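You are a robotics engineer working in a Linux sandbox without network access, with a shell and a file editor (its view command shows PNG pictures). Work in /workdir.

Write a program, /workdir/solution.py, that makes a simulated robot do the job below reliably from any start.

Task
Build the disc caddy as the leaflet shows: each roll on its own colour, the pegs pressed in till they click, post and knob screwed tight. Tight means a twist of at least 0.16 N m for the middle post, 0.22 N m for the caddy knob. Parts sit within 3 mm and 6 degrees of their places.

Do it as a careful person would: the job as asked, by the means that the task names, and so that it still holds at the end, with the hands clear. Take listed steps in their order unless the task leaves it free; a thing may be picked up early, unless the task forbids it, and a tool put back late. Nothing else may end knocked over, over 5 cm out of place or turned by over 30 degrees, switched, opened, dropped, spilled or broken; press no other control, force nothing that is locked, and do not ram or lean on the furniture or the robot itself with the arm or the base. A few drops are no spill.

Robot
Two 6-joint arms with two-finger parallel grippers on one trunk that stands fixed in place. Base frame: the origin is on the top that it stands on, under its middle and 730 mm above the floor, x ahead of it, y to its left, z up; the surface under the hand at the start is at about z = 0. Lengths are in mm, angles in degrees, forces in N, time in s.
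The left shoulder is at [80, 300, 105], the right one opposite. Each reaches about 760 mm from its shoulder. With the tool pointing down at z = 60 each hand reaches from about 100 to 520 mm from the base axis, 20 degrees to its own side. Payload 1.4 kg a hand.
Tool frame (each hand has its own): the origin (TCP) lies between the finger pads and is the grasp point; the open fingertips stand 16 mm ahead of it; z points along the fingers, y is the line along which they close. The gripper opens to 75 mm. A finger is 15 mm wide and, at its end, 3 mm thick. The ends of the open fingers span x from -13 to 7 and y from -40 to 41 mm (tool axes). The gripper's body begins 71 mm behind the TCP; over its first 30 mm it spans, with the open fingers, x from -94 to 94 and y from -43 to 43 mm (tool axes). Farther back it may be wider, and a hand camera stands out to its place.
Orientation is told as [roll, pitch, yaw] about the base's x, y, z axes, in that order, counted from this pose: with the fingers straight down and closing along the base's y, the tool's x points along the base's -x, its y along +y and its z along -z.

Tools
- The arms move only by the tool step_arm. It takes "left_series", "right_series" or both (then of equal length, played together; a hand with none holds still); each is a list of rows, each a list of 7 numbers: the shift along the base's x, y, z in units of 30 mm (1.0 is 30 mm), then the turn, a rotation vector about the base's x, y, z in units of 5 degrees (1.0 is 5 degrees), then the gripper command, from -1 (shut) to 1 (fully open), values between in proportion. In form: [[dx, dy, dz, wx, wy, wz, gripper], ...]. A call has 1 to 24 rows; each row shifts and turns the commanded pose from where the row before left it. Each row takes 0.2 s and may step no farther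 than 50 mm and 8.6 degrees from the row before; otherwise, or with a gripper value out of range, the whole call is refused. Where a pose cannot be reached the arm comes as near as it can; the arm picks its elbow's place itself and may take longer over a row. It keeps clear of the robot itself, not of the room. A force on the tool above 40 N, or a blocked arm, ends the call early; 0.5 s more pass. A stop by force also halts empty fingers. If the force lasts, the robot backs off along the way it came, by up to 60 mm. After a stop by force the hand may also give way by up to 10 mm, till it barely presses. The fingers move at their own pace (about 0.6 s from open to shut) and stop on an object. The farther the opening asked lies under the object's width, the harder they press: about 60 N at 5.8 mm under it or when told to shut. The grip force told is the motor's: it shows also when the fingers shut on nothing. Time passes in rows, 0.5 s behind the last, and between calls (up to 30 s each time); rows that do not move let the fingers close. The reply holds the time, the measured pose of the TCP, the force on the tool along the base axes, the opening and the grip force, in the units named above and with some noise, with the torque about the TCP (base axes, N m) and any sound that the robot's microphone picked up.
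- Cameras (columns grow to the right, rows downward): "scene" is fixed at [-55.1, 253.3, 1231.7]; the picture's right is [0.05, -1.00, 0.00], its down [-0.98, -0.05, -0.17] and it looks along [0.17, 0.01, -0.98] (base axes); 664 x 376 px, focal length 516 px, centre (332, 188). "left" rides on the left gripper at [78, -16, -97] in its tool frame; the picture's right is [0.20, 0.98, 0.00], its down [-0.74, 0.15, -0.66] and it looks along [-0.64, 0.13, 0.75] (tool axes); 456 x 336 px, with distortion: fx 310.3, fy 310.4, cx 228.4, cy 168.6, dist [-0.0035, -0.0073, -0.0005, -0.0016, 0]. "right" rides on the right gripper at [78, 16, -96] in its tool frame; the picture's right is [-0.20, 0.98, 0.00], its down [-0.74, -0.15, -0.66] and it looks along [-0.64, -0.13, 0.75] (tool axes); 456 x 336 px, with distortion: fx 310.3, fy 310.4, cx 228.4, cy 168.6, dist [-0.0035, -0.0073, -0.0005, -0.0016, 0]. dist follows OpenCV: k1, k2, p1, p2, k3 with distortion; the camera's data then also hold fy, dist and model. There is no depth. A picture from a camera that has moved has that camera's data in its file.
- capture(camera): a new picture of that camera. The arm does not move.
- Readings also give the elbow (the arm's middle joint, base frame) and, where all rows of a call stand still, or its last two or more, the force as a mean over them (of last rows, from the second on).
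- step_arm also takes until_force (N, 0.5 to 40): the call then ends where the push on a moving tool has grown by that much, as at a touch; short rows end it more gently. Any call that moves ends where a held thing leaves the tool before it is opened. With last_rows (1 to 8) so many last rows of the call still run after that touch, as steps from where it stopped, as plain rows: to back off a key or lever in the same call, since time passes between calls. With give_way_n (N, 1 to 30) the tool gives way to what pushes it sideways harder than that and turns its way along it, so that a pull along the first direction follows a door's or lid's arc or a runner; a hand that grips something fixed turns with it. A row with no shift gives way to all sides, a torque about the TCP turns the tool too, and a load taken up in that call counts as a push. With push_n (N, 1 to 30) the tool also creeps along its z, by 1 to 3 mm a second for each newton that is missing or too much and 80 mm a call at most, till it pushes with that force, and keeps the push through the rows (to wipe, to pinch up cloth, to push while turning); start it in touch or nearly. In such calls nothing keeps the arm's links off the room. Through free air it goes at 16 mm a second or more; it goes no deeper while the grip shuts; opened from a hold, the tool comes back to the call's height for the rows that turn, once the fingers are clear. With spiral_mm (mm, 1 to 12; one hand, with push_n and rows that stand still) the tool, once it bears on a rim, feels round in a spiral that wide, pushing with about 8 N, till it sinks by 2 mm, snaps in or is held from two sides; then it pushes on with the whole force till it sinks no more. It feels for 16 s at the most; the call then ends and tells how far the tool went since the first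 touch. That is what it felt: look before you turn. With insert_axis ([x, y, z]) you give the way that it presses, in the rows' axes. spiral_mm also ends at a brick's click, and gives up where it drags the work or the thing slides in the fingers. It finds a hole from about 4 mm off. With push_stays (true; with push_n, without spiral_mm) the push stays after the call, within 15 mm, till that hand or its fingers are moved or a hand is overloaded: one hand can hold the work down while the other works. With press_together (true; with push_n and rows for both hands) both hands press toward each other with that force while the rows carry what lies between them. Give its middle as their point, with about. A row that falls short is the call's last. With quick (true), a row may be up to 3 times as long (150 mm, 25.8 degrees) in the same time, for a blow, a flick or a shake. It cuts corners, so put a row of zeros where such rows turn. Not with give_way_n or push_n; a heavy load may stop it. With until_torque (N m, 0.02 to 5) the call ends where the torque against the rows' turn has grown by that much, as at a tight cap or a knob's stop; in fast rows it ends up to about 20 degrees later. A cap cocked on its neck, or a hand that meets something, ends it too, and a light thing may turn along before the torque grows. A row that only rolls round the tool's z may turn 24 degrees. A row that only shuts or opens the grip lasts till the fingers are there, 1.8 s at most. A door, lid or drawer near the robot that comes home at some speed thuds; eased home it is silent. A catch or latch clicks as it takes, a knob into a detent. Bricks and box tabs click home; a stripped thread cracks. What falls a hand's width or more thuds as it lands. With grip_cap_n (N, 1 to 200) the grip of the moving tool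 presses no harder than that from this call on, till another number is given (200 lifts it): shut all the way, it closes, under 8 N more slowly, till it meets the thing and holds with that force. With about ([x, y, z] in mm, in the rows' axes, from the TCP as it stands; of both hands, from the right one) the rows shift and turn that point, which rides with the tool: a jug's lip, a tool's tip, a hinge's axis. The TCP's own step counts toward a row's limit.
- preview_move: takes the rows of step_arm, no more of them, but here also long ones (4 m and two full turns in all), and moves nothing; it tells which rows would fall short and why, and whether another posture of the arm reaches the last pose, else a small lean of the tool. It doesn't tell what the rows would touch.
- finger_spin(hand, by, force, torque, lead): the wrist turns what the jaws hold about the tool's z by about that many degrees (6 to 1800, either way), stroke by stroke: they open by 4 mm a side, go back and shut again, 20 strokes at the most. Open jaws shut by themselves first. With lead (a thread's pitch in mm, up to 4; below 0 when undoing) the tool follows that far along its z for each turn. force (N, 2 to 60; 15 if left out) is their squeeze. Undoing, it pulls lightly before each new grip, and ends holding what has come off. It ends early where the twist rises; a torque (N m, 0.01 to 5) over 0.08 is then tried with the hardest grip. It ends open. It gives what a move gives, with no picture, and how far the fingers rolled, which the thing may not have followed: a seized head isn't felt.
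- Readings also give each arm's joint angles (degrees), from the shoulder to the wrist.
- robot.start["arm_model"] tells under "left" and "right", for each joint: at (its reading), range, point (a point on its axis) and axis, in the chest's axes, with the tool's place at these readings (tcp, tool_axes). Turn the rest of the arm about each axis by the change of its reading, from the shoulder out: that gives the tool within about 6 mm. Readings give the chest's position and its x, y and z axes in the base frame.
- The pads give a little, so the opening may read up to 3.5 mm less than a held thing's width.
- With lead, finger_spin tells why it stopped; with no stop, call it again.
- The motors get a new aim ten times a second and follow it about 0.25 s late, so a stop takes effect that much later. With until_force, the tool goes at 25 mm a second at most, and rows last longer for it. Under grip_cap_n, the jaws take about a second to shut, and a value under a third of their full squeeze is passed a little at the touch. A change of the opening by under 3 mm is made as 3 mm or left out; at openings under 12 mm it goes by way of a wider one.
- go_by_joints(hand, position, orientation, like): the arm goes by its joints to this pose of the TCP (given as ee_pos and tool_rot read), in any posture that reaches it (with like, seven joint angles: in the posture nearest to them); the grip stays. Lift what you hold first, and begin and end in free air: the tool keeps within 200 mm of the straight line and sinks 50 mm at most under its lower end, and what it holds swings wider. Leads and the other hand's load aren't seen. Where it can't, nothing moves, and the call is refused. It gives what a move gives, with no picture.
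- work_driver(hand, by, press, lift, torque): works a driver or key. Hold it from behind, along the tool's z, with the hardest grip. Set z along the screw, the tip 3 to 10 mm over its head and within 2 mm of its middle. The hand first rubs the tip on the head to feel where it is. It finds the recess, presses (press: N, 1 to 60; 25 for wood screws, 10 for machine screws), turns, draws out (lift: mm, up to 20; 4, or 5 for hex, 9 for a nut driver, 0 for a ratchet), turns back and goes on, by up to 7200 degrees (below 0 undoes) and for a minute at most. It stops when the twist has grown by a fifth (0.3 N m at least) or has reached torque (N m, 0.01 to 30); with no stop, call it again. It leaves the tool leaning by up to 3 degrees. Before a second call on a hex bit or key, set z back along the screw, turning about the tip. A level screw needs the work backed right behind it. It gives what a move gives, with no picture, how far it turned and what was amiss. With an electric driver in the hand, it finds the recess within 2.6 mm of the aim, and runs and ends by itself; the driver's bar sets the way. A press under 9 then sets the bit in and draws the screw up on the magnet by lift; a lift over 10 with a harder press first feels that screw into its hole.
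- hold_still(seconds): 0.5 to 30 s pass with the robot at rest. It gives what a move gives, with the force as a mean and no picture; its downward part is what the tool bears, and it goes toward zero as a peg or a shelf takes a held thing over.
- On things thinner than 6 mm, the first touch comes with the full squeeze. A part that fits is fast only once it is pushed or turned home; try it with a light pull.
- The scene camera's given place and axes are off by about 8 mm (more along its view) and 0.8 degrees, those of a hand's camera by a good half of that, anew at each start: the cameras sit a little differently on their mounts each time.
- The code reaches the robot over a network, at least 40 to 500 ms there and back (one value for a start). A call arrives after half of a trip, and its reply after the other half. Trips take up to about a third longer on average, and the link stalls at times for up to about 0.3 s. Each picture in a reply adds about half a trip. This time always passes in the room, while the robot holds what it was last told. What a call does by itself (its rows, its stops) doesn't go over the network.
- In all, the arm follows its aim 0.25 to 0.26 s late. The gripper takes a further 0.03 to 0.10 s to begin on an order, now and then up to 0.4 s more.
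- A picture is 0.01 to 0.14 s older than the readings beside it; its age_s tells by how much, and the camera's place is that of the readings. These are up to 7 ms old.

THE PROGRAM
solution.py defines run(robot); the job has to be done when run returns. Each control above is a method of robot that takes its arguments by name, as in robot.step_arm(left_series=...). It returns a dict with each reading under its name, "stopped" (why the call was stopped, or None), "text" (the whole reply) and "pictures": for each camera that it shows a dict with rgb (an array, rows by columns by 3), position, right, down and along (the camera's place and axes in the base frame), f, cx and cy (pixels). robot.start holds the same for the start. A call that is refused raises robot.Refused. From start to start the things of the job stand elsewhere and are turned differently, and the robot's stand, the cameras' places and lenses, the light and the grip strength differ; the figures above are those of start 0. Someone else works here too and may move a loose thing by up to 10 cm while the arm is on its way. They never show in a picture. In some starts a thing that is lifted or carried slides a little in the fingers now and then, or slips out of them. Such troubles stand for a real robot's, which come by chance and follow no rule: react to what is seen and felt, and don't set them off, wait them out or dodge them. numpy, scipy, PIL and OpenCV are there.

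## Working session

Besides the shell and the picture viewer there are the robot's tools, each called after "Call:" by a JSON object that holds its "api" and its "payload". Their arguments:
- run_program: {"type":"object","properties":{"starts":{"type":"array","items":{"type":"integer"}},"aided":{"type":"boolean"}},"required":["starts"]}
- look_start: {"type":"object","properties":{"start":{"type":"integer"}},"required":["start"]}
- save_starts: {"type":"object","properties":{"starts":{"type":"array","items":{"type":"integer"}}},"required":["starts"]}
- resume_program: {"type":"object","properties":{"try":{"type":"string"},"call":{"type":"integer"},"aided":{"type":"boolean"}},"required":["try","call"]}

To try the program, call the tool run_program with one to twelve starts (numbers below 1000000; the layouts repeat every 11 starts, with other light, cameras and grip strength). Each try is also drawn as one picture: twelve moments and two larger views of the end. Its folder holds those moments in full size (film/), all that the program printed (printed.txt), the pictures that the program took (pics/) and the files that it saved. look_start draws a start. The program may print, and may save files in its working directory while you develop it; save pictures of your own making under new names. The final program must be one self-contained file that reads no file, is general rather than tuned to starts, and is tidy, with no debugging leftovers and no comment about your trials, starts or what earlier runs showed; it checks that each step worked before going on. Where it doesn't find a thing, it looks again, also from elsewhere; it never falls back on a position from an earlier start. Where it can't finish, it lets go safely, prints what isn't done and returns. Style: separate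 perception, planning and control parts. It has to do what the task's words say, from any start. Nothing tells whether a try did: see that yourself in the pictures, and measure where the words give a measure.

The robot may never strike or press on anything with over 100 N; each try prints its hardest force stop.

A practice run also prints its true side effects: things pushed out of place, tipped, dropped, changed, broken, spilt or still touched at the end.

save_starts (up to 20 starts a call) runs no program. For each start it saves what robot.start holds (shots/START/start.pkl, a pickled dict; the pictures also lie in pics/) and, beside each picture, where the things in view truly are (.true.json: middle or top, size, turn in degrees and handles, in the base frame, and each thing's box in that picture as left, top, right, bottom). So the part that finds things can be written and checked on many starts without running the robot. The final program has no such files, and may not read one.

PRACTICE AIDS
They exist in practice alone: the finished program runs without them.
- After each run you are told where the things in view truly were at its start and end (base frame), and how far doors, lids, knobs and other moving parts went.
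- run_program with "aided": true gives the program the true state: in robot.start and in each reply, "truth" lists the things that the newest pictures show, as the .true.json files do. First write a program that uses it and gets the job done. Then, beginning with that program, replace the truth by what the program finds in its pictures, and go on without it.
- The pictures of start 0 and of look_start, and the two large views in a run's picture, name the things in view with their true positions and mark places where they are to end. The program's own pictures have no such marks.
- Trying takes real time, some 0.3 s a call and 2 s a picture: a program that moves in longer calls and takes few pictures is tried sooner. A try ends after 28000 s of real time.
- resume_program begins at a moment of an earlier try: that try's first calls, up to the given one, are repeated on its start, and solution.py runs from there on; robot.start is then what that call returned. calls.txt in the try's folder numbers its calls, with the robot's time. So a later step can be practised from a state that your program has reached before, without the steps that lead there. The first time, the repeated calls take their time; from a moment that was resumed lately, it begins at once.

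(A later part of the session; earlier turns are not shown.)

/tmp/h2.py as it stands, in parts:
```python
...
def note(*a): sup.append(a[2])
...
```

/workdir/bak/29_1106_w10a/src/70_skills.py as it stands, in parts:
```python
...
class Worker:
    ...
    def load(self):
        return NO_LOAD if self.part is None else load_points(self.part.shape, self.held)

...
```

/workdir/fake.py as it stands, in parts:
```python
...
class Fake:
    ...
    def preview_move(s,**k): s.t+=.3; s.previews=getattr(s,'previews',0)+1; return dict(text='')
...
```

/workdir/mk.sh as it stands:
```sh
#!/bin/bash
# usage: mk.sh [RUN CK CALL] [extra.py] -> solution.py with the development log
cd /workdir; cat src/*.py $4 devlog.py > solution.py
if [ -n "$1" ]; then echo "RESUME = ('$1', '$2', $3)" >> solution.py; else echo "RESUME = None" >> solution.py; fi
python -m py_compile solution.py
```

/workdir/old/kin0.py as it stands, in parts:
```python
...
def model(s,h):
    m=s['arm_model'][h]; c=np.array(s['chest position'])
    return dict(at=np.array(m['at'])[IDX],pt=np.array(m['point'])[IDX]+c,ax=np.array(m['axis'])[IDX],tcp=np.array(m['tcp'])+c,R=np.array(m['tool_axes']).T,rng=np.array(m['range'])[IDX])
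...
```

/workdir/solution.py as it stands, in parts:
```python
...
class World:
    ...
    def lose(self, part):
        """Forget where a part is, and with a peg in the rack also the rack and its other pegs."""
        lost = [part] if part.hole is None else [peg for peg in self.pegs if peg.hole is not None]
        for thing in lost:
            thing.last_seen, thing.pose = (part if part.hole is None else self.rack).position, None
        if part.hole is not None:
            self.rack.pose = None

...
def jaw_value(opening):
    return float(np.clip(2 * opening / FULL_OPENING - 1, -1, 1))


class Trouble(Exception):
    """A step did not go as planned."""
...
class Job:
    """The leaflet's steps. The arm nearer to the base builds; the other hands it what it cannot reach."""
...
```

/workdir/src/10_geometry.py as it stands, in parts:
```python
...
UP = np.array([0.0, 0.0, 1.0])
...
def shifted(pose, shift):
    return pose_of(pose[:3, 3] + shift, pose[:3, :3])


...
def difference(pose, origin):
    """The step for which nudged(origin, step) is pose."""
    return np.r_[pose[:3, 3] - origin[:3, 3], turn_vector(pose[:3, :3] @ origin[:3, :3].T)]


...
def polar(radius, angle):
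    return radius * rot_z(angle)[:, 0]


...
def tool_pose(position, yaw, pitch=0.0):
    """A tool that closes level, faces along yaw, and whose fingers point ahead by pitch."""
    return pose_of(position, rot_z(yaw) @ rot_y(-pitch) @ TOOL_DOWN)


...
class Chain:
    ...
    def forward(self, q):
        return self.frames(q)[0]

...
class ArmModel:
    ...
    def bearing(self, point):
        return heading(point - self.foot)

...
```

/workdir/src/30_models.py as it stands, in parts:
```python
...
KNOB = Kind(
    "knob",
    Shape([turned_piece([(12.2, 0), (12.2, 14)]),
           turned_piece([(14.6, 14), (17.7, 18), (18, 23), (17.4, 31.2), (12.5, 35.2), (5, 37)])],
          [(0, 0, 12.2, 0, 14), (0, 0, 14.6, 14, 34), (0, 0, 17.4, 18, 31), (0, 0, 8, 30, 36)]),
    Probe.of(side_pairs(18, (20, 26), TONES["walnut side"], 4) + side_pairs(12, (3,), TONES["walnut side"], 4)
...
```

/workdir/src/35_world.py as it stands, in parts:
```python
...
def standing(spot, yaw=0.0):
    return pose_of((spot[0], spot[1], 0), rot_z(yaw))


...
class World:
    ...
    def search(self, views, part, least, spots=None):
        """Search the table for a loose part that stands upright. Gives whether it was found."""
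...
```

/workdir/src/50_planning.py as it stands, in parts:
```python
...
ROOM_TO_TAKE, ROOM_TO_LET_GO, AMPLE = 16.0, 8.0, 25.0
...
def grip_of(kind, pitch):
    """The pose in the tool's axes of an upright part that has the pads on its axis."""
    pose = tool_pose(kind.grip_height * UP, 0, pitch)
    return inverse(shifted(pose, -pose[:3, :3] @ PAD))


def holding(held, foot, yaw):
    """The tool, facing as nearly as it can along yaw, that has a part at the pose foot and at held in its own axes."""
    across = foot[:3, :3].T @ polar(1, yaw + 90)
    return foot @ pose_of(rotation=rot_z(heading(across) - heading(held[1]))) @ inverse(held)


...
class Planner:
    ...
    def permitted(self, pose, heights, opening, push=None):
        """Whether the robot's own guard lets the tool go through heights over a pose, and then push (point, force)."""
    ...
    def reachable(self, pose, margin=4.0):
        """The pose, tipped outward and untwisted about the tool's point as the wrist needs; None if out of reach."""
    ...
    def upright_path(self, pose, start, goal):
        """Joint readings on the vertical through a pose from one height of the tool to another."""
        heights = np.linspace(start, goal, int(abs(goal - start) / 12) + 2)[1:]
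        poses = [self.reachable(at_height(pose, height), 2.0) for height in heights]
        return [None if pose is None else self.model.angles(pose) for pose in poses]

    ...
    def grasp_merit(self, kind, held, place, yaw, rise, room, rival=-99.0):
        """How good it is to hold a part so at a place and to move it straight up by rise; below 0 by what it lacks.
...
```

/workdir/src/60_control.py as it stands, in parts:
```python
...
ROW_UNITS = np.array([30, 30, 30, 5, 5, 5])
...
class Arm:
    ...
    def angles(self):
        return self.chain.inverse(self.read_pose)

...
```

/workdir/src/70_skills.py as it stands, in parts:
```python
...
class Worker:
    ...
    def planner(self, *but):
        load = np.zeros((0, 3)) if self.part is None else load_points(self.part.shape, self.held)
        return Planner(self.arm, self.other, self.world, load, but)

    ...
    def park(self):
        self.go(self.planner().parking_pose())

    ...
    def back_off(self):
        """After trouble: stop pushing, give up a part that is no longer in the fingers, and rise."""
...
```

```bash
cd /workdir && cp bak/solution_final2.py solution.py; ls runs/078_start196/pics | sort -n | grep png | tail -n 34 | tr '\n' ' '; cat dev.py | head -60; grep -E "CHECKPOINT|TROUBLE|calibrated|grip knob" runs/079_start196/notes.txt | cut -c1-200
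```

```text
831_left.png 855_left.png 858_left.png 860_left.png 866_left.png 868_left.png 878_left.png 897_left.png 900_left.png 902_left.png 909_left.png 911_left.png 926_left.png 931_left.png 934_left.png 936_left.png 938_left.png 945_left.png 947_left.png 957_left.png 977_right.png 980_right.png 986_left.png 988_left.png 990_left.png 1043_left.png 1045_left.png 1047_left.png 1082_right.png 1119_left.png 1121_left.png 1123_left.png 1162_right.png 1204_right.png import glob, pickle, sys, json
for f in sorted(glob.glob('/workdir/src/*.py')): exec(compile(open(f).read(),f,'exec'))
from mont import montage, bgr
np.set_printoptions(precision=2,suppress=True,linewidth=170)
def draw(view,items,scale=2,crop=None,gain=1):
    im=cv2.resize(np.clip(view.rgb[:,:,::-1]*gain,0,255).astype(np.uint8),None,fx=scale,fy=scale,interpolation=cv2.INTER_CUBIC)
    for k,it in enumerate(items):
        px=it if isinstance(it,np.ndarray) else outline(view,it[0],it[1],spacing=max(1.5,6/scale)).pixels
        for u in px: cv2.circle(im,tuple(np.round((u+.5)*scale-.5).astype(int)),0 if scale<3 else 1,[(0,0,255),(0,255,0),(255,255,0),(255,0,255)][k%4],-1)
    if crop is not None:
        c,w,h=crop; c=(np.array(c)*scale).astype(int); im=cv2.copyMakeBorder(im,h,h,w,w,0)[max(c[1]+h//2,0):,max(c[0]+w//2,0):][:h,:w]
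    return im
def load_views(run):
    start,LOG=pickle.load(open(f'/workdir/runs/{run}/log.pkl','rb')); V={}; last=None
    files=sorted(f for f in glob.glob(f'/workdir/runs/{run}/pics/*.png') if not f.split('/')[-1].startswith('000'))
    files.sort(key=lambda f:int(f.split('/')[-1].split('_')[0])); files=files[len(files)-sum(e['kind']=='capture' for e in LOG):]
    for e in LOG:
        if e['kind']=='capture': last=e
        if e['kind']=='view':
            side=e['side']; m=dict(last['meta'][side]); m['rgb']=cv2.imread(files[last['pic']-1])[:,:,::-1]
            v=View(m,e['mount']); v.hide(c.reshape(8,3) for c in hand_sections(e['opening'],HAND_BOXES[:1])); v.angles=e['angles']; v.pose=e['pose']; v.e=e; v.n=last['n']; v.index=e['pic']; V[e['pic']]=v
    return start,LOG,V
def note(*a): print(*a)
def load_ck(run,name,n=None):
    class U(pickle.Unpickler):
        def persistent_load(s,n): return globals()[n]
    job,extra=U(open(f'/workdir/runs/{run}/ck_{name}.pkl','rb')).load()
    kinds={k.name:k for k in [POST,PEG,LID,COLLAR,KNOB,*ROLLS.values()]}
    for p in job.world.parts: p.kind=kinds[p.kind.name]; p.shape=p.kind.shape
    job.world.base.shape=BASE_SHAPE; job.world.rack.shape=RACK_SHAPE
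    return job if not extra else (job,extra)
def peaks(scores, spots, apart, count):
    """The indices of the best spots that lie apart."""
    scores, found = scores.copy(), []
    while len(found) < count and scores.max() > 0:
        found.append(int(scores.argmax()))
        scores[np.linalg.norm(spots - spots[found[-1]], axis=1) < apart] = 0
    return found
[45 p18 t77] calibrated left 8 [-0.    0.45 -0.46  0.63  0.07 -0.77 -0.01  0.06 -0.4  -0.5   0.06  0.13] [258.78  44.93   0.27] [1.36 2.97 1.74 1.58 2.06 4.22 4.32 3.48]
[64 p26 t137] calibrated right 8 [-0.    0.34  0.6   3.92 -1.61 -4.3   0.01  0.01  0.38  0.72  0.06  0.07] [241.39  50.37   0.03] [3.09 1.33 1.75 0.8  1.52 0.8  2.89 2.83]
[187 p42 t400] CHECKPOINT 1 call 187
[222 p49 t445] CHECKPOINT 2 call 222
[256 p55 t488] CHECKPOINT 3 call 256
[283 p62 t528] CHECKPOINT 4 call 283
[319 p69 t580] CHECKPOINT 5 call 319
[357 p76 t629] CHECKPOINT 6 call 357
[396 p81 t681] CHECKPOINT 7 call 396
[432 p86 t732] CHECKPOINT 8 call 432
[470 p91 t787] CHECKPOINT 9 call 470
[509 p96 t840] CHECKPOINT 10 call 509
[550 p101 t890] CHECKPOINT 11 call 550
[621 p109 t970] CHECKPOINT 12 call 621
[670 p114 t1022] CHECKPOINT 13 call 670
[713 p119 t1074] CHECKPOINT 14 call 713
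[775 p126 t1148] CHECKPOINT 15 call 775
[820 p132 t1204] CHECKPOINT 16 call 820
[850 p139 t1249] CHECKPOINT 17 call 850
[883 p146 t1291] CHECKPOINT 18 call 883
[883 p146 t1291] grip knob None 0
[883 p146 t1291] grip knob None 0
[883 p146 t1291] grip knob None 0
[883 p146 t1291] grip knob None 0
[883 p146 t1291] grip knob None 0
[883 p146 t1291] grip knob None 0
[883 p146 t1291] grip knob None 0
[883 p146 t1291] grip knob None 0
[883 p146 t1291] grip knob None 0
[883 p146 t1291] grip knob None 0
[883 p146 t1291] grip knob None 0
[883 p146 t1291] grip knob None 0
[883 p146 t1291] grip knob None 0
[883 p146 t1291] grip knob None 0
[883 p146 t1291] grip knob None 0
[883 p146 t1291] grip knob None 0
[883 p146 t1291] grip knob None 0
[883 p146 t1291] grip knob None 0
[883 p146 t1291] grip knob None 0
[883 p146 t1291] grip knob None 0
[883 p146 t1291] grip knob None 0
[883 p146 t1291] grip knob None 0
[883 p146 t1291] grip knob None 0
[883 p146 t1291] grip knob None 0
[883 p146 t1291] grip knob None 0
[883 p146 t1291] grip knob None 0
[893 p146 t1297] grip knob 20 38
[898 p146 t1297] grip knob 20 32
[931 p151 t1350] grip knob 20 31
[1070 p164 t1672] CHECKPOINT 19 call 1070
```

```bash
cd /workdir && cat src/35_world.py; cat src/33_room.py
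```

```text
# ======================================================================================
# Perception: what stands where
# ======================================================================================

GLIMPSED, FOUND, SURE = 0.18, 0.3, 0.45


@dataclass(eq=False)
class Thing:
    shape: Shape
    pose: np.ndarray = None

    @property
    def position(self):
        return self.pose[:3, 3]

    @property
    def cylinders(self):
        """Upright cylinders (x, y, radius, top) round the thing."""
        lean = length(self.pose[:2, 2])
        slices = np.array([(x, y, z, radius) for x, y, radius, bottom, top in self.shape.bulk
                           for z in np.linspace(top, bottom, round(lean * (top - bottom) / 8) + 1)])
        centres = carry(self.pose, slices[:, :3])
        return np.c_[centres[:, :2], slices[:, 3], centres[:, 2] + lean * slices[:, 3]]


@dataclass(eq=False)
class Part(Thing):
    """A part of the kit, with its place on the base. A peg also has its place in the rack."""
    kind: Kind = None
    seat: np.ndarray = None
    hole: np.ndarray = None
    threaded: bool = False
    mounted: bool = False
    last_seen: np.ndarray = None

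    @staticmethod
    def of(kind, seat, hole=None):
        return Part(kind.shape, None, kind, np.array(seat, float), hole)

    @property
    def lying(self):
        return is_lying(self.pose)


def standing(spot, yaw=0.0):
    return pose_of((spot[0], spot[1], 0), rot_z(yaw))


def is_lying(pose):
    return pose[2, 2] < 0.7


def levelled(pose):
    return standing(pose[:3, 3], heading(pose[:3, 0]))


def spots_round(point, reach, step=2.5):
    return table_spots(point[:2] - reach, point[:2] + reach + 1, step)


def abreast(view, pose, distance):
    """A pose, and the same to its left and right in a picture."""
    return [shifted(pose, aside * view.pose[:3, 0] * [1, 1, 0]) for aside in (0, -distance, distance)]


def find_mount(view, mount, opening):
    """Where the camera sits on the hand, from the fingers' outline in its picture."""
    shape, view = finger_shape(opening), view.seen_from(mount)
    starts = [pose_of(mount[:3, :2] @ shift) for shift in itertools.product((0, -7, 7), repeat=2)]
    fit = best_fit(fit_pose(view, shape, np.eye(4), [6, 6, 6, 0.02, 0.02, 0.02], reaches=(16, 12, 8, 5, 3, 2, 2),
                            start=start) for start in starts)
    return shifted(mount, -fit.pose[:3, 3])


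def search_base(views, filled=(), spots=None):
    """The likeliest level pose of the base, and its score."""
    spots = table_spots(TABLE_LOW, TABLE_HIGH, 5) if spots is None else spots
    centres = spots[np.argsort(-sifted_scores(views, BASE_EDGE, spots))[:250]]
    fronts = [polar(1, angle) for angle in range(0, 360, 6)]
    centres, fronts = np.repeat(centres, len(fronts), 0), np.tile(fronts, (len(centres), 1))
    scores = probe_scores(views, base_probe(filled), centres, fronts=fronts)
    return standing(centres[scores.argmax()], heading(fronts[scores.argmax()])), float(scores.max())


def search_rack(views, filled, free):
    """The likeliest pose of the rack, given which of its holes have pegs in them, and its score."""
    spots = table_spots(TABLE_LOW, TABLE_HIGH, 2.5)
    rows, columns = (len(np.unique(spots[:, k])) for k in (0, 1))
    maps, best = [], (None, 0.0)
    for probe in (HOLE_PROBE, PEG.probe):
        scores = sifted_scores(views, probe, spots + RACK_HOLES[0][2] * UP) * free(spots)
        maps.append(np.pad(cv2.dilate(scores.reshape(rows, -1).astype(np.float32), np.ones((2, 2))), 40))
    for yaw in range(0, 360, 2):
        corners = np.round(np.array(RACK_HOLES) @ rot_z(yaw).T / 2.5).astype(int) + 40
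        total = np.mean([maps[full][i:i + rows, j:j + columns] for full, (i, j, _) in zip(filled, corners)], 0)
        if total.max() > best[1]:
            best = standing(spots[total.argmax()] - 1.25, yaw), float(total.max())
    return best


class World:
    """The kit as last seen. A part that is in the hand, or has not been found, has no pose."""

    def __init__(self, overview):
        self.room = Room(overview)
        self.base, self.rack = Thing(BASE_SHAPE), Thing(RACK_SHAPE)
        self.post = Part.of(POST, BASE_TOP * UP)
        self.rolls = {colour: Part.of(ROLLS[colour], POCKETS[colour] + BASE_TOP * UP) for colour in COLOURS}
        self.pegs = [Part.of(PEG, socket + (SOCKET_TOP - 10.5) * UP, hole) for socket, hole in zip(SOCKETS, RACK_HOLES)]
        self.lid, self.collar, self.knob = Part.of(LID, 114 * UP), Part.of(COLLAR, 140 * UP), Part.of(KNOB, 156 * UP)
        self.footprints, self.setbacks, self.base_in_doubt = [], [], False

    @property
    def parts(self):
        return [*self.rolls.values(), self.post, self.lid, self.collar, self.knob, *self.pegs]

    @property
    def steps(self):
        """The parts of each step, in the leaflet's order."""
        return [[self.post], list(self.rolls.values()), self.pegs, [self.lid], [self.collar], [self.knob]]

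    @property
    def filled(self):
        return [colour for colour, roll in self.rolls.items() if roll.mounted]

    @property
    def caddy_shape(self):
        return BASE_SHAPE.joined((part.shape, part.seat) for part in self.parts if part.mounted)

    def things(self, *but):
        return [thing for thing in (self.base, self.rack, *self.parts) if thing.pose is not None and thing not in but]

    def cylinders(self, *but):
        return np.vstack([np.zeros((0, 4))] + [thing.cylinders for thing in self.things(*but)])

    def ground(self, spots, margin, *but):
        """The height of the known things and of the robot within margin of each spot of the table."""
        heights = np.zeros(len(spots))
        for cylinder in np.vstack([self.cylinders(*but), ROBOT_CYLINDERS]):
            heights = np.maximum(heights, cylinder[3] * (spans(spots, cylinder) < cylinder[2] + margin))
        return heights

    def free(self, spots, *but):
        """Which spots of the table are not taken by a known thing or by the robot."""
        return self.ground(spots, 4, *but) == 0

    def kit_area(self, step, margin=0.0):
        """Spots of the table that lie between places where things of the kit have stood, or within margin of those."""
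        hull = cv2.convexHull(np.array(self.footprints, np.float32))
        spots = table_spots(TABLE_LOW, TABLE_HIGH, step)
        return spots[[cv2.pointPolygonTest(hull, spot[:2].tolist(), True) >= -margin for spot in spots]]

    def set_base(self, pose):
        self.base.pose = levelled(pose)
        for part in self.parts:
            if part.mounted:
                part.pose = self.base.pose @ pose_of(part.seat)

    def set_mounted(self, part):
        part.mounted, part.pose = True, self.base.pose @ pose_of(part.seat)

    def take_up(self, part):
        part.pose = part.hole = None

    def lose(self, part):
        """Forget where a part is, and with a peg in the rack also the rack and its other pegs."""
        lost = [part] if part.hole is None else [peg for peg in self.pegs if peg.hole is not None]
        for thing in lost:
            thing.last_seen, thing.pose = (part if part.hole is None else self.rack).position, None
        if part.hole is not None:
            self.rack.pose = None

    def set_rack(self, pose):
        self.rack.pose = levelled(pose)
        for peg in self.pegs:
            if peg.hole is not None:
                peg.pose = self.rack.pose @ pose_of(peg.hole)

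    def search(self, views, part, least, spots=None):
        """Search the table for a loose part that stands upright. Gives whether it was found."""
        spots = table_spots(TABLE_LOW, TABLE_HIGH, 2.5) if spots is None else spots
        spots = spots[self.free(spots, part)]
        scores = sifted_scores(views, part.kind.probe, spots)
        note("search", part.kind.name, [(*spots[k].round().tolist(), round(float(scores[k]), 2)) for k in peaks(scores, spots, 30, 2)])  # DEV
        if len(spots) == 0 or scores.max() < least:
            return False
        part.pose = standing(spots[scores.argmax()])
        return True

    def search_fallen(self, views, part):
        """Search for a part that lies on its side or stands on something. Gives whether it was found.

        If it was not, the likeliest place is kept for a closer look."""
        kind, spots, guesses = part.kind, self.kit_area(max(part.kind.radius / 4, 3), 80), []
        spots += np.outer(self.ground(spots, 0), UP)
        for axis in [UP] + [polar(1, angle) for angle in np.arange(0, 360, 600 / kind.height)]:
            feet = spots + kind.resting(axis)[:3, 3]
            scores = sifted_scores(views, kind.probe if axis is UP else kind.probe.lit(), feet, axis)
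            guesses.append((scores.max(), shifted(kind.resting(axis), spots[scores.argmax()])))
        guesses.sort(key=lambda guess: -guess[0])
        fitted = [[self.fit_fallen(view, part, pose, 8) for view in views] for _, pose in guesses[:10]]
        for (score, pose), fits in zip(guesses, fitted): note("fallen", round(score, 2), pose[:3, 3], pose[:3, 2], [(round(f.support, 2), f.count) for f in fits if f.count > 30])  # DEV
        evidence = [sum(fit.count for fit in fits if fit.support > 0.8) for fits in fitted]
        pose = best_fit(fitted[np.argmax(evidence)]).pose
        if max(evidence) < 90:
            part.last_seen = pose[:3, 3]
            return False
        part.pose = pose if is_lying(pose) else pose_of(pose[:3, 3])
        return True

    def fit_fallen(self, view, part, pose, reach):
        middle = pose_of(carry(pose, part.kind.height / 3 * UP))
        return fit_pose(view, part.shape, pose, [reach, reach, 3, 4, 4, 6], self.things(part),
                        (10, 8, 5, 3, 2, 2), middle)

    def search_pegs(self, views):
        """Search the table for the rack with the pegs that are still in it."""
        pegs = [peg for peg in self.pegs if peg.hole is not None]
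        pose, score = search_rack(views, [peg in pegs for peg in self.pegs],
                                  lambda spots: self.free(spots, self.rack, *pegs))
        note("rack", pose[:3, 3], heading(pose[:3, 0]), score)  # DEV
        if score > 0.8 * FOUND:
            self.set_rack(pose)
        return score > 0.8 * FOUND

    def search_again(self, views, part, least, near=None):
        if part.hole is not None:
            return self.search_pegs(views)
        views = [view.without(self.things(part, self.lid)) for view in views]
        return self.search(views, part, least, None if near is None else spots_round(near, 160))

    def search_base_again(self, views):
        """Search for the base round where it was. Gives whether it was found."""
        pose, _ = search_base(views, self.filled, spots_round(self.base.position, 130, 5))
        fit = best_fit(fit_pose(view, self.caddy_shape, pose, [10, 10, 1.5, 0.4, 0.4, 5], (), (14, 10, 6, 4, 3, 2, 2),
                                start=start) for view in views for start in (pose, self.base.pose))
        note("base again", difference(fit.pose, self.base.pose), fit.support, fit.count)  # DEV
        if fit.support > 0.5:
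            self.set_base(fit.pose)
            self.base_in_doubt = False
        return fit.support > 0.5

    def sight_base(self, view):
        """The base's pose in the axes of a camera whose own pose is only roughly known, or None."""
        if self.base.pose is None:
            pose, score = search_base([view])
            if score < 0.2:
                return None
            starts = [pose]
        else:
            shifts = itertools.product((0, -25, 25), range(-45, 46, 15))
            starts = [shifted(self.base.pose, view.pose[:3, :2] @ shift) for shift in shifts]
        fit = best_fit(fit_pose(view, self.caddy_shape, start, [30, 30, 30, 6, 6, 6], (), (20, 14, 10, 6, 4, 3, 2, 2))
                       for start in starts)
        note("sighted", fit.pose[:3, 3], round(fit.support, 2), fit.count)  # DEV
        return inverse(view.pose) @ fit.pose if fit.support > 0.6 else None

    def take_in(self, views):
        """Search a survey for all that has not been found yet. A glimpse will do, as a closer look follows."""
        for part in self.parts:
            if part.pose is None and part.hole is None:
                self.search(views, part, GLIMPSED)
        if self.rack.pose is None:
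            self.search_pegs(views)
        self.room.refine_walls(views)
        self.room.add_leaflets(views, self.cylinders())
        note("walls", self.room.left, self.room.right)  # DEV
        self.footprints += [thing.position[:2] for thing in self.things()]

    def locate(self, view, part, reach=10.0):
        """Measure a loose part within reach of where it was. Gives its pose as this picture has it, or None."""
        if part.hole is not None:
            return self.locate_in_rack(view, part)
        if part.lying:
            return self.locate_lying(view, part, reach)
        spots, height = spots_round(part.position, reach), part.position[2]
        scores = probe_scores([view], part.kind.probe, spots + height * UP)
        starts = [raised(standing(spots[scores.argmax()]), height), *abreast(view, part.pose, 5)]
        fit, wide = (best_fit(fit_pose(view, part.shape, part.pose, [reach, reach, rise, 0.3, 0.3, 0.01],
                                       self.things(part), reaches, start=start) for start in starts)
                     for rise, reaches in ((1.2, (8, 5, 3, 2, 2)), (2.5, (18, 12, 8, 5, 3, 2, 2))))
        if wide.beats(fit):
            fit = wide
        note("locate", part.kind.name, fit.pose[:3, 3] - part.position, round(fit.support, 2), fit.count, round(scores.max(), 2))  # DEV
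        if fit.support + scores.max() < 0.75 or fit.count < 12:
            return None
        part.pose = raised(standing(fit.pose[:3, 3]), height)
        return fit.pose

    def locate_lying(self, view, part, reach):
        aside = 0.7 * reach * np.cross(part.pose[:3, 2], UP)
        fit = best_fit(self.fit_fallen(view, part, shifted(part.pose, k * aside), reach) for k in (0, -1, 1))
        note("lying", part.kind.name, difference(fit.pose, part.pose), round(fit.support, 2), fit.count)  # DEV
        if fit.support < 0.55:
            return None
        part.pose = fit.pose
        return fit.pose

    def locate_in_rack(self, view, part):
        """Measure the rack with its pegs and its empty holes, and then one peg."""
        pegs = [peg for peg in self.pegs if peg.hole is not None]
        shape = RACK_SHAPE.joined(zip((PEG.shape if peg in pegs else HOLE_SHAPE for peg in self.pegs), RACK_HOLES))
        fit = best_fit(fit_pose(view, shape, self.rack.pose, [8, 8, 1.5, 0.4, 0.4, 4], self.things(self.rack, *pegs),
                                (10, 7, 5, 3, 2, 2), start=start) for start in abreast(view, self.rack.pose, 10))
        note("rack", difference(fit.pose, self.rack.pose), round(fit.support, 2), fit.count)  # DEV
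        if fit.support < 0.55:
            return None
        self.set_rack(fit.pose)
        expected = fit.pose @ pose_of(part.hole)
        fit = fit_pose(view, part.shape, expected, [0.6, 0.6, 0.2, 0.3, 0.3, 0.01], self.things(part), (4, 3, 2, 2))
        note("in rack", difference(fit.pose, expected), round(fit.support, 2), fit.count)  # DEV
        return fit.pose if fit.support > 0.45 else expected

    def locate_base(self, view, load=None):
        """Measure the base with what is on it. Gives its pose as this picture has it, or None."""
        mounted = [part for part in self.parts if part.mounted]
        others = self.things(self.base, *mounted) + ([] if load is None else [load])
        fit = fit_pose(view, self.caddy_shape, self.base.pose, [4, 4, 1.5, 0.4, 0.4, 3], others, (14, 8, 5, 3, 2, 2))
        note("base", difference(fit.pose, self.base.pose), round(fit.support, 2), fit.count)  # DEV
        if fit.support < 0.4 or fit.count < 40:
            return None
        self.set_base(fit.pose)
        return fit.pose

    def locate_seated(self, view, part, gap):
        """Measure a part that is about gap above its seat. Gives its pose and its offset from the seat, or None."""
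        expected = self.base.pose @ pose_of(part.seat + gap * UP)
        part.pose = None
        base = self.locate_base(view, Thing(part.shape, expected))
        if base is None:
            part.pose = expected
            return None
        seat = base @ pose_of(part.seat)
        fit = best_fit(fit_pose(view, part.shape, raised(seat, gap), [0.8, 0.8, 5, 1, 1, 0.01], self.things(),
                                start=raised(seat, gap + rise)) for rise in (-3, 0, 3, 6))
        offset = difference(inverse(seat) @ fit.pose, np.eye(4))
        note("seated", part.kind.name, offset, round(fit.support, 2), fit.count)  # DEV
        part.pose = self.base.pose @ pose_of(part.seat + offset[:3])
        return (fit.pose, offset) if fit.support > 0.55 else None

    def locate_held(self, view, tool, part, held):
        """Measure a part's pose in the tool's axes, or None. It can slide and tip between the pads."""
        pose, pads = tool @ held, tool @ pose_of(PAD)
        fit = fit_pose(view, part.shape, pose, [1.0, 0.3, 2.0, 0.3, 0.5, 0.1], self.things(), (8, 5, 3, 2, 2), pads)
        starts = [raised(swung(pose, pads[:3, 3], turn(tip * tool[:3, 1])), -slide)
                  for slide in (0, 4, 8, 13) for tip in (0, -8, 8)]
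        slid = best_fit(fit_pose(view, part.shape, pose, [4, 0.3, 8, 0.3, 5, 0.1], self.things(), (8, 5, 3, 2, 2),
                                 pads, start) for start in starts)
        note("held", part.kind.name, *(x for f in (fit, slid) for x in (difference(inverse(tool) @ f.pose, held), round(f.support, 2), f.count)))  # DEV
        if slid.beats(fit):
            fit = slid
        return inverse(tool) @ fit.pose if fit.support > 0.45 else None

    def search_held(self, view, tool, part, held):
        """The likeliest pose in the tool's axes of a part that may have slid or swung far between the pads."""
        pads = tool @ pose_of(PAD)
        still = fit_pose(view, part.shape, tool @ held, [1, 0.3, 2, 0.3, 0.5, 0.1], self.things(), frame=pads)
        if still.support > 0.75:
            return held
        aside, along = np.cross(held[1, :3], UP), np.arange(-12, part.kind.height - part.kind.grip_height, 6)
        starts = [swung(tool @ held @ pose_of(across * aside - slide * UP), pads[:3, 3], turn(tip * tool[:3, 1]))
                  for across in (0, -9, 9) for slide in along
                  for tip in (0, -10, 10, -22, 22, -35, 35, -50, 50, -70, 70, -90, 90)]
        fit = max((fit_pose(view, part.shape, start, [4, 0.3, 4, 0.3, 5, 0.1], self.things(), (8, 5, 3, 2, 2), pads)
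                   for start in starts), key=lambda fit: fit.count * fit.support ** 2)
        note("held search", part.kind.name, difference(inverse(tool) @ fit.pose, held), round(fit.support, 2), fit.count)  # DEV
        return inverse(tool) @ fit.pose if fit.support > 0.6 and fit.beats(still) else held


# ======================================================================================
# Perception: the walls beside the table and the leaflets behind the kit
# ======================================================================================

TABLE_LOW, TABLE_HIGH = (-40.0, -620.0), (620.0, 900.0)
WALL_BEYOND_TABLE, OVERVIEW_DOUBT = 15.0, 25.0
LEAFLET_LEAN, LEAFLET_TOP = 0.55, 290.0


def colour_cast(views):
    """A camera's cast, from the table's wood: the yellower half of what the views show of its top."""
    points = table_spots((100, -450), (450, 600), 6)
    pixels = [view.project(points) for view in views]
    tones = np.vstack([sample(view.tone_image, seen[view.shows(seen)]) for view, seen in zip(views, pixels)])
    return np.median(tones[tones[:, 2] >= np.median(tones[:, 2])], axis=0) - TONES["table"]


def ground_map(view, xs, ys):
    """For a grid on the table: where the view shows it, where it shows wood, and where paper."""
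    points = np.stack(np.broadcast_arrays(xs[:, None], ys[None], 0.0), -1)
    pixels = view.project(points)
    seen = view.shows(pixels) & (view.local(points)[..., 2] > 40)
    light, _, yellow = np.moveaxis(view.tones(pixels), -1, 0)
    return np.array([seen, seen & (yellow > 0.26), seen & (yellow < 0.26) & (light > 4.3)])


class Room:
    """What the arms have to keep off, apart from the things on the table."""

    def __init__(self, overview):
        overview.cast = colour_cast([overview])
        self.left, self.right = (sign * (self.wall_distance(overview, sign) - OVERVIEW_DOUBT) for sign in (1, -1))
        self.ys = np.arange(TABLE_LOW[1], TABLE_HIGH[1], 5.0)
        self.leaflet_foot = np.full(len(self.ys), 2000.0)
        self.berth = 12.0

    @staticmethod
    def wall_distance(overview, sign):
        """Where the table ends on one side. A wall may stand there."""
        distances = np.arange(380.0, 1100.0, 5.0)
        seen, wood, _ = ground_map(overview, np.arange(-40.0, 600.0, 8.0), sign * distances).sum(1)
        table = np.flatnonzero(wood >= 6)
        if len(table) == 0 or seen[table[-1] + 1:table[-1] + 17].sum() < 500:
            return 2000.0
        return distances[table[-1]] + WALL_BEYOND_TABLE

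    def refine_walls(self, views):
        """Measure the walls again in closer views, where these show them."""
        def refined(wall):
            ys = wall + np.sign(wall) * np.arange(-60, 70, 4.0)
            seen, wood, _ = sum(ground_map(view, np.arange(-20.0, 500.0, 8.0), ys).astype(int) for view in views).sum(1)
            table = np.flatnonzero(wood > 0.5 * seen)
            if len(table) == 0 or seen[table[-1] + 1:table[-1] + 4].sum() < 90:
                return wall
            return ys[table[-1]] + np.sign(wall) * WALL_BEYOND_TABLE

        self.left, self.right = refined(self.left), refined(self.right)

    def add_leaflets(self, views, cylinders):
        """Note where the table gives way to large sheets that are none of the known things."""
        xs = np.arange(250.0, 720.0, 5.0)
        seen, wood, paper = sum(ground_map(view, xs, self.ys).astype(int) for view in views)
        sheet = (paper > 0) & (wood < 0.4 * seen) & (self.ys < self.left - 30) & (self.ys > self.right + 30)
        for x, y, radius, _ in cylinders:
            sheet &= np.hypot(xs[:, None] - x, self.ys - y) > radius + 6
        sheet = cv2.morphologyEx(cv2.medianBlur(sheet.astype(np.uint8), 7), cv2.MORPH_OPEN, np.ones((5, 21)))
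        foot = np.where(sheet.any(0), xs[sheet.argmax(0)], 2000.0)
        foot = cv2.erode(foot[None], np.ones((1, 9)))[0]
        self.leaflet_foot = np.minimum(self.leaflet_foot, foot)

    def clearance(self, points):
        x, y, z = points.T
        ahead = np.interp(y, self.ys, self.leaflet_foot) + LEAFLET_LEAN * z - x
        leaflet = np.maximum(ahead / math.hypot(1, LEAFLET_LEAN), z - LEAFLET_TOP)
        return float(min(leaflet.min(), self.left - y.max(), y.min() - self.right)) - self.berth

    def allow_closer(self):
        """Keep less far from walls and leaflets. Gives whether there was any distance left to give up."""
        before, self.berth = self.berth, max(self.berth - 6, 0)
        return self.berth < before
```

```bash
cd /workdir && cat > t94.py <<'E'
import cv2, numpy as np, json
R='runs/078_start196/pics/'
ims=[]
for n in ['977_right','980_right','1082_right','1162_right','1204_right','1045_left']:
    im=cv2.imread(R+n+'.png'); cv2.putText(im,n,(5,20),0,0.6,(0,255,255),2); ims.append(im)
    print(n, {k:(np.round(v,2).tolist() if k in('position','along') else None) for k,v in json.load(open(R+n+'.json')).items() if k in('position','along')})
cv2.imwrite('tmp/m.png',np.vstack([np.hstack(ims[:3]),np.hstack(ims[3:])]))
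E
python3 t94.py; grep -E "search knob|locate knob" runs/079_start196/notes.txt | cut -c1-200
```

```text
977_right {'position': [91.3, -204.7, 277.2], 'along': [0.66, -0.51, -0.55]}
980_right {'position': [165.0, -214.9, 124.0], 'along': [0.51, -0.75, -0.42]}
1082_right {'position': [183.7, -180.7, 327.9], 'along': [0.08, -0.41, -0.91]}
1162_right {'position': [189.2, -187.1, 325.5], 'along': [0.05, -0.42, -0.91]}
1204_right {'position': [193.9, -193.5, 324.6], 'along': [0.04, -0.41, -0.91]}
1045_left {'position': [125.8, 150.4, 279.3], 'along': [0.53, -0.63, -0.57]}
[45 p18 t77] search knob [(225.0, -322.0, 0.0, 0.38), (238.0, -358.0, 0.0, 0.33)]
[902 p147 t1307] locate knob [-7.21 11.16 -0.25] 0.91 51 0.62
[906 p148 t1312] locate knob [-3.37  1.87  0.02] 0.75 82 0.52
[908 p149 t1315] locate knob [-0.15  0.06  0.14] 0.81 97 0.52
[923 p151 t1340] locate knob [-0.2  -1.17  0.1 ] 0.81 95 0.54
[935 p152 t1360] locate knob [ 5.94 -5.06  0.02] 0.94 48 0.58
[938 p153 t1364] locate knob [0.5  1.39 1.56] 0.82 88 0.54
[940 p154 t1367] locate knob [-0.85  0.27  2.  ] 0.87 103 0.46
```

View /workdir/tmp/m.png

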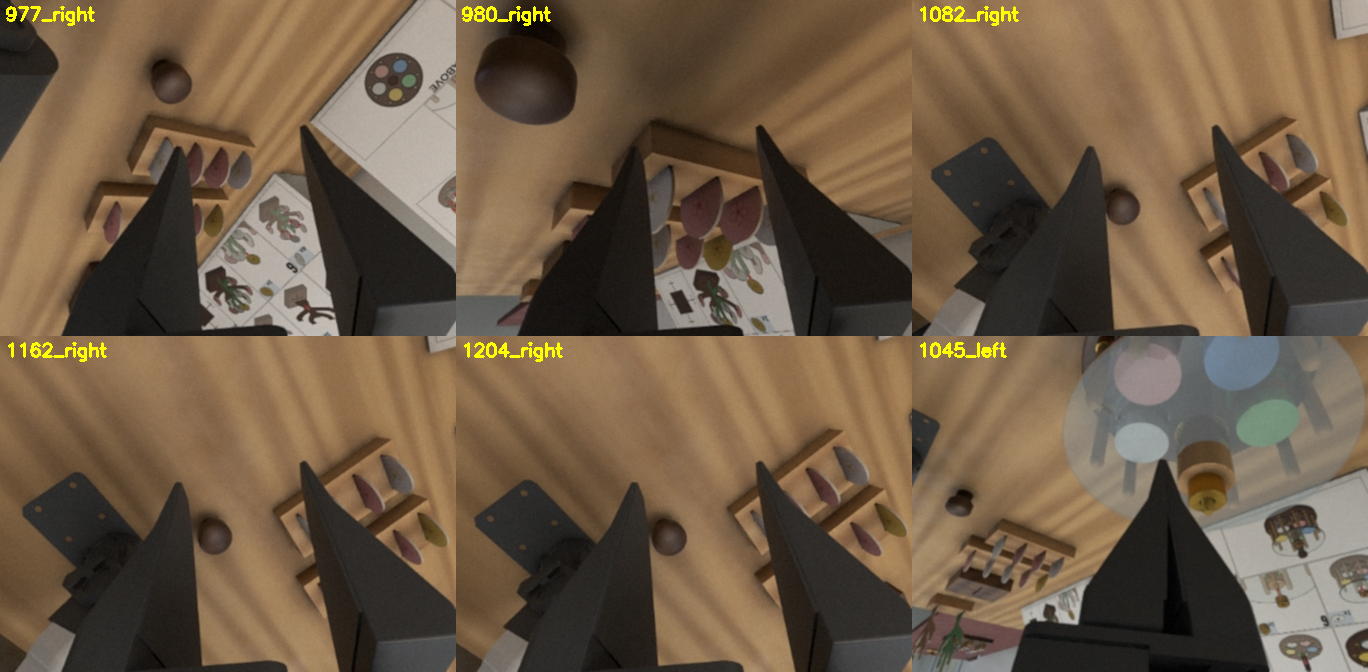

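```bash
cd /workdir && cat mk.sh >/dev/null; cat > x6.py <<'E'
_mount0 = Job.mount
def _mount(self, part):
    if not getattr(self, 'patched', False):
        self.patched = True
        for w in (self.builder, self.helper):
            w.arm.command = w.arm.read_pose; w.arm.jaw = jaw_value(w.arm.opening); w.arm.lead = np.zeros(6)
        self.world.lose(part)
        raise Trouble('patched in')
    return _mount0(self, part)
Job.mount = _mount
E
./mk.sh 079_start196 18 927 x6.py && tail -n 3 solution.py
```

```text
    if job.world.base.pose is not None: Job.survey = lambda s: None
    return job
RESUME = ('079_start196', '18', 927)
```

Call:
{"api": "resume_program", "payload": {"try": "078_start196", "call": 927, "aided": true}}

```text
start 196: the program ran to its end; ended at 1772 s after 297 calls; force stops 0; side effects: none; picture: runs/080_start196/film.png
truly, at the start (base frame, mm): caddy base middle [260.0, 47.0, 18.0], turned -88.0 degrees; disc roll middle [294.0, -179.0, 24.0], turned 75.0 degrees; disc roll middle [154.0, -114.0, 24.0], turned 102.0 degrees; disc roll middle [291.0, -107.0, 24.0], turned 88.0 degrees; disc roll middle [168.0, -195.0, 24.0], turned 83.0 degrees; disc roll middle [396.0, -104.0, 24.0], turned 94.0 degrees; caddy lid middle [482.0, 301.0, 13.0], turned 99.0 degrees; brass collar middle [375.0, -166.0, 8.0], turned 85.0 degrees; guide peg middle [189.0, 338.0, 48.0], turned 74.0 degrees; guide peg middle [177.0, 299.0, 48.0], turned 74.0 degrees; guide peg middle [166.0, 261.0, 48.0], turned 74.0 degrees; guide peg middle [155.0, 222.0, 48.0], turned 74.0 degrees; guide peg middle [235.0, 324.0, 48.0], turned 74.0 degrees; guide peg middle [223.0, 286.0, 48.0], turned 74.0 degrees; guide peg middle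 [212.0, 247.0, 48.0], turned 74.0 degrees; guide peg middle [201.0, 209.0, 48.0], turned 74.0 degrees
truly, at the end (base frame, mm): caddy base middle [261.0, 47.0, 18.0], turned -89.0 degrees; disc roll middle [203.0, 45.0, 46.0], turned 127.0 degrees; disc roll middle [245.0, -8.0, 46.0], turned 71.0 degrees; disc roll middle [308.0, 15.0, 46.0], turned 74.0 degrees; disc roll middle [306.0, 83.0, 46.0], turned 70.0 degrees; disc roll middle [241.0, 101.0, 46.0], turned 41.0 degrees; caddy lid middle [260.0, 47.0, 127.0], turned 61.0 degrees; brass collar middle [260.0, 47.0, 148.0], turned 61.0 degrees; guide peg middle [343.0, 79.0, 64.0], turned -56.0 degrees; guide peg middle [255.0, 135.0, 64.0], turned -25.0 degrees; guide peg middle [317.0, -21.0, 64.0], turned -13.0 degrees; guide peg middle [313.0, 118.0, 64.0], turned 19.0 degrees; guide peg middle [209.0, 119.0, 64.0], turned 45.0 degrees; guide peg middle [344.0, 19.0, 64.0], turned -50.0 degrees; middle post middle [261.0, 47.0, 94.0], turned -127.0 degrees; caddy knob middle [261.0, 47.0, 175.0], turned 145.0 degrees
Trouble: patched in
Trouble: the fingers did not get the knob
Trouble: something is in the way down
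The caddy is built.
```

```bash
cd /workdir && grep -v settle runs/080_start196/notes.txt | grep -v "grip knob None" | grep -v "preview_move" | cut -c1-260 | head -60; grep preview_move runs/080_start196/notes.txt | cut -c1-330 | awk 'NR%8==1' | head -12
```

```text
[927 p0 t0] ===== knob
[927 p0 t0] TROUBLE patched in
[937 p3 t1298] search knob [(158.0, -338.0, 0.0, 0.48), (240.0, -380.0, 0.0, 0.26)]
[954 p3 t1306] grip knob -32 36
[961 p3 t1306] grip knob 20 32
[965 p4 t1321] locate knob [-5.47  4.88 -0.11] 0.95 41 0.66
[968 p5 t1326] locate knob [-3.59  2.91  0.21] 1.0 72 0.33
[969 p5 t1327]   ! step_arm ["right hand out of reach, approached as far as the arm can: row 1 (row 1: the arm would meet the robot's body; short by 4.0 mm and 0.0 degrees)"]
[970 p6 t1327] locate knob [0.14 0.12 0.42] 0.96 71 0.4
[970 p6 t1327] grasp miss 24.77076554878979 [-0.89  0.45  0.48]
[971 p6 t1329]   ! step_arm ["right hand out of reach, approached as far as the arm can: row 1 (row 1: the arm would meet the robot's body; short by 5.0 mm and 0.0 degrees)"]
[972 p6 t1330]   ! step_arm ["right hand out of reach, approached as far as the arm can: row 1 (row 1: the arm would meet the robot's body; short by 7.0 mm and 0.0 degrees)"]
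[973 p6 t1331]   ! step_arm ["right hand out of reach, approached as far as the arm can: row 1 (row 1: the arm would meet the robot's body; short by 7.0 mm and 0.0 degrees)"]
[974 p7 t1331] locate knob [-0.1  -0.26  0.42] 0.96 72 0.36
[974 p7 t1331] grasp miss 23.686551671395925 [-0.78  0.53  0.62]
[975 p7 t1332]   ! step_arm ["right hand out of reach, approached as far as the arm can: row 1 (row 1: the arm would meet the robot's body; short by 7.0 mm and 0.0 degrees)"]
[976 p7 t1333]   ! step_arm ["right hand out of reach, approached as far as the arm can: row 1 (row 1: the arm would meet the robot's body; short by 7.0 mm and 0.0 degrees)"]
[977 p7 t1334]   ! step_arm ["right hand out of reach, approached as far as the arm can: row 1 (row 1: the arm would meet the robot's body; short by 7.0 mm and 0.0 degrees)"]
[978 p8 t1334] locate knob [ 0.01 -0.01  0.4 ] 0.96 72 0.38
[978 p8 t1334] grasp miss 23.605874303694986 [-0.78  0.53  0.62]
[979 p8 t1336]   ! step_arm ["right hand out of reach, approached as far as the arm can: row 1 (row 1: the arm would meet the robot's body; short by 7.0 mm and 0.0 degrees)"]
[980 p8 t1337]   ! step_arm ["right hand out of reach, approached as far as the arm can: row 1 (row 1: the arm would meet the robot's body; short by 7.0 mm and 0.0 degrees)"]
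[981 p8 t1338]   ! step_arm ["right hand out of reach, approached as far as the arm can: row 1 (row 1: the arm would meet the robot's body; short by 7.0 mm and 0.0 degrees)"]
[982 p8 t1339] opening 0.0 43.6 held [-27.79  -2.44  50.46]
[982 p8 t1339] TROUBLE the fingers did not get the knob
[992 p11 t1354] search knob [(158.0, -345.0, 0.0, 0.47), (163.0, -377.0, 0.0, 0.29)]
[1002 p11 t1358] grip knob 0 21
[1008 p11 t1358] grip knob 20 32
[1013 p12 t1372] locate knob [-5.99 12.93 -0.06] 0.96 25 0.54
[1015 p12 t1378]   ! step_arm ["right hand out of reach, approached as far as the arm can: row 6 (row 6: the arm would meet the robot's body; short by 15.0 mm and 0.0 degrees)"]
[1016 p13 t1378] locate knob [-2.43 -0.45 -0.39] 0.94 83 0.64
[1017 p13 t1379]   ! step_arm ["right hand out of reach, approached as far as the arm can: row 1 (row 1: the arm would meet the robot's body; short by 8.0 mm and 0.0 degrees)"]
[1017 p13 t1379] TROUBLE something is in the way down
[1040 p13 t1386] grip knob -24 27
[1045 p13 t1386] grip knob 20 32
[1051 p14 t1404] locate knob [ 4.97  0.16 -0.08] 0.97 31 0.49
[1054 p15 t1409] locate knob [-7.23  1.95 -0.77] 0.93 68 0.37
[1056 p16 t1412] locate knob [-0.13 -0.34 -0.64] 0.71 63 0.43
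[1056 p16 t1412] grasp miss 1.3643696508450391 [-0.2  -0.15  0.43]
[1058 p16 t1415] opening 34.0 56.6 held [-11.8    0.19  31.61]
[1063 p17 t1424] held knob [ 1.1   0.1  -0.69  0.01  0.09  0.  ] 1.0 54 [ 4.93 -0.05  0.51 -0.02 10.27  0.  ] 0.92 61
[1067 p17 t1430] down 3 [1.58 0.01 3.83] [0.  0.3 0.3]
[1068 p17 t1432] down -6 [-0.85  1.29 -0.55] [ 0.9 -0.9  6.9]
[1071 p18 t1434] locate knob [-0.48 -0.22 -1.36] 0.68 55 0.43
[1078 p18 t1440] grip knob 20 31
[1082 p19 t1449] locate knob [ 6.82 -1.79 -0.02] 0.98 50 0.61
[1086 p20 t1454] locate knob [1.41 0.6  1.39] 0.84 87 0.55
[1088 p21 t1457] locate knob [-0.89  0.47  1.93] 0.86 102 0.44
[1088 p21 t1457] grasp miss 3.0516978996114443 [-0.27  0.09 -0.18]
[1092 p22 t1461] locate knob [-1.22 -0.34  2.17] 0.87 101 0.42
[1092 p22 t1461] grasp miss 1.2879489577834666 [-0.07  0.02  0.19]
[1094 p22 t1464] opening 33.8 57.0 held [ 7.08  0.2  33.06]
[1095 p22 t1465] first stroke 1.0231907319351095 -103.9768092680649
[1095 p22 t1465] bring knob 1 twist 48
[1098 p23 t1470] held knob [-0.15  0.1  -0.05  0.04 -0.57 -0.  ] 0.81 66 [-0.64  0.23 -0.05 -0.03 -2.86  0.  ] 0.9 73
[1098 p23 t1470] base [ 2.1  -0.02  0.83  0.18 -0.18 -0.43] 0.86 326
[1100 p24 t1473] held knob [-0.17  0.24  0.   -0.04 -0.66  0.  ] 0.95 78 [-0.63  0.31 -0.02 -0.09 -2.9   0.  ] 0.98 80
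[1100 p24 t1473] base [-1.95  0.74  0.4   0.23 -0.34 -0.32] 0.74 459
[1102 p24 t1476] aligned 2.6 [ 0.15 -0.26 16.31]
[1103 p24 t1477] down 7 [-1.58 -0.02  7.81] [ 2.4 -1.2  2.5]
[939 p3 t1303]   ! preview_move ['every row is in reach']
[948 p3 t1306]   ! preview_move ["right hand would fall short: row 3 (row 3: the arm would meet the robot's body; short by 14.0 mm and 0.0 degrees; no clear posture reaches the last pose from here; it does with the tool turned by [3.0, 12.0, 9.0] degrees about the base axes)"]
[956 p3 t1306]   ! preview_move ['every row is in reach']
[995 p11 t1358]   ! preview_move ["right hand would fall short: row 1, 2, 3 (row 1: the arm would meet the robot's body; short by 332.0 mm and 88.0 degrees; another posture of the arm reaches the last pose)"]
[1003 p11 t1358]   ! preview_move ['every row is in reach']
[1022 p13 t1386]   ! preview_move ["right hand would fall short: row 2, 3 (row 2: the arm would meet the robot's body; short by 12.0 mm and 1.0 degrees; no clear posture reaches the last pose from here; it does with the tool turned by [-1.0, 14.0, -5.0] degrees about the base axes)"]
[1030 p13 t1386]   ! preview_move ["right hand would fall short: row 2, 3 (row 2: the arm would meet the robot's body; short by 10.0 mm and 0.0 degrees; no clear posture reaches the last pose from here; it does with the tool turned by [6.0, 26.0, 14.0] degrees about the base axes)"]
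[1038 p13 t1386]   ! preview_move ["right hand would fall short: row 2, 3 (row 2: the arm would meet the robot's body; short by 24.0 mm and 1.0 degrees; no clear posture reaches the last pose from here)"]
[1046 p13 t1386]   ! preview_move ["right hand would fall short: row 2, 3 (row 2: the arm would meet the robot's body; short by 12.0 mm and 1.0 degrees; no clear posture reaches the last pose from here; it does with the tool turned by [-1.0, 14.0, -5.0] degrees about the base axes)"]
[1079 p18 t1440]   ! preview_move ['every row is in reach']
```

```bash
cd /workdir && grep -n "ROBOT_CYLINDERS\|^KNOB\|^COLLAR\|^POST\|^PEG \|^LID\|^ROLLS" src/*.py | head -20; sed -n '/^class Kind/,/^POCKETS/p' src/30_models.py | head -120 | grep -n "pitches" ; cat > x7.py <<'E'
def _build(self):
    for w in (self.builder, self.helper):
        w.arm.command = w.arm.read_pose; w.arm.jaw = jaw_value(w.arm.opening); w.arm.lead = np.zeros(6)
    h = self.helper; h.back_off(); h.park()
    part = self.world.knob
    for pos in [(151, -333), (140, -300)]:
        part.pose = standing(pos)
        pl = h.planner(part); model = h.arm.model; bearing = model.bearing(part.position)
        note('POS', pos, 'bearing', bearing)
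        for pitch in (20, 0, -16, -24, -32, -40, -48, -56):
            held = grip_of(KNOB, pitch); line = []
            for twist in range(-120, 121, 20):
                yaw = bearing + twist
                m = pl.grasp_merit(KNOB, held, part.pose, yaw, 15, ROOM_TO_TAKE)
                pose = holding(held, part.pose, yaw)
                if m < -2: line.append('   .   '); continue
                old = pl.permitted(pose, (15, -4), KNOB.grip_width + ROOM_TO_TAKE)
                gate = pl.gate(pose)
                qs = [model.angles(gate)] + pl.upright_path(pose, gate[2, 3], pose[2, 3])
                if any(q is None for q in qs): line.append('   ?   '); continue
                far = pl.reachable(tool_pose(model.foot * [1, 1, 0] + polar(300, bearing) + 200 * UP, bearing))
                poses = [h.arm.command, h.arm.chain.forward(model.angles(far)), h.arm.chain.forward(model.angles(shifted(gate, polar(60, bearing)))) if model.angles(shifted(gate, polar(60, bearing))) is not None else h.arm.chain.forward(qs[0])] + [h.arm.chain.forward(q) for q in qs]
                rows = [[*(difference(b, a) / ROW_UNITS).tolist(), jaw_value(KNOB.grip_width + ROOM_TO_TAKE)] for a, b in zip(poses, poses[1:])]
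                text = self.robot.preview_move(right_series=rows[:24])['text']
                short = re.search(r"fall short: row ([\d, ]+)", text)
                line.append(f"{'Y' if old else 'n'}{'  ok  ' if short is None else (short[1].split(',')[0].strip()+'-'+short[1].split(',')[-1].strip()+'/'+str(len(rows))).ljust(6)}")
            note('MAP', str(pitch).rjust(4), '|'.join(line))
Job.build = _build
Job.clear_hand = lambda s, w: None
E
./mk.sh 079_start196 18 927 x7.py
```

```text
src/30_models.py:6:ROBOT_CYLINDERS = [(0, 0, 58, 70), (0, 0, 42, 150), (-35, 0, 45, 280), (-100, 0, 60, 900),
src/30_models.py:138:ROLLS = {colour: roll_kind(colour) for colour in COLOURS}
src/30_models.py:139:POST = Kind(
src/30_models.py:148:PEG = Kind(
src/30_models.py:155:LID = Kind(
src/30_models.py:163:COLLAR = Kind(
src/30_models.py:171:KNOB = Kind(
src/35_world.py:140:        for cylinder in np.vstack([self.cylinders(*but), ROBOT_CYLINDERS]):
src/50_planning.py:85:        self.cylinders = np.vstack([things, ROBOT_CYLINDERS, [(x, y, 60, 900) for x, y, _ in other_arm]])
src/50_planning.py:110:        if all(distance_from_cylinder(points, *fixed) > SELF_GUARD for fixed in ROBOT_CYLINDERS if fixed[3] > 50):
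src/50_planning.py:377:        things = np.vstack([self.world.cylinders(part), ROBOT_CYLINDERS])
11:    pitches: tuple
```

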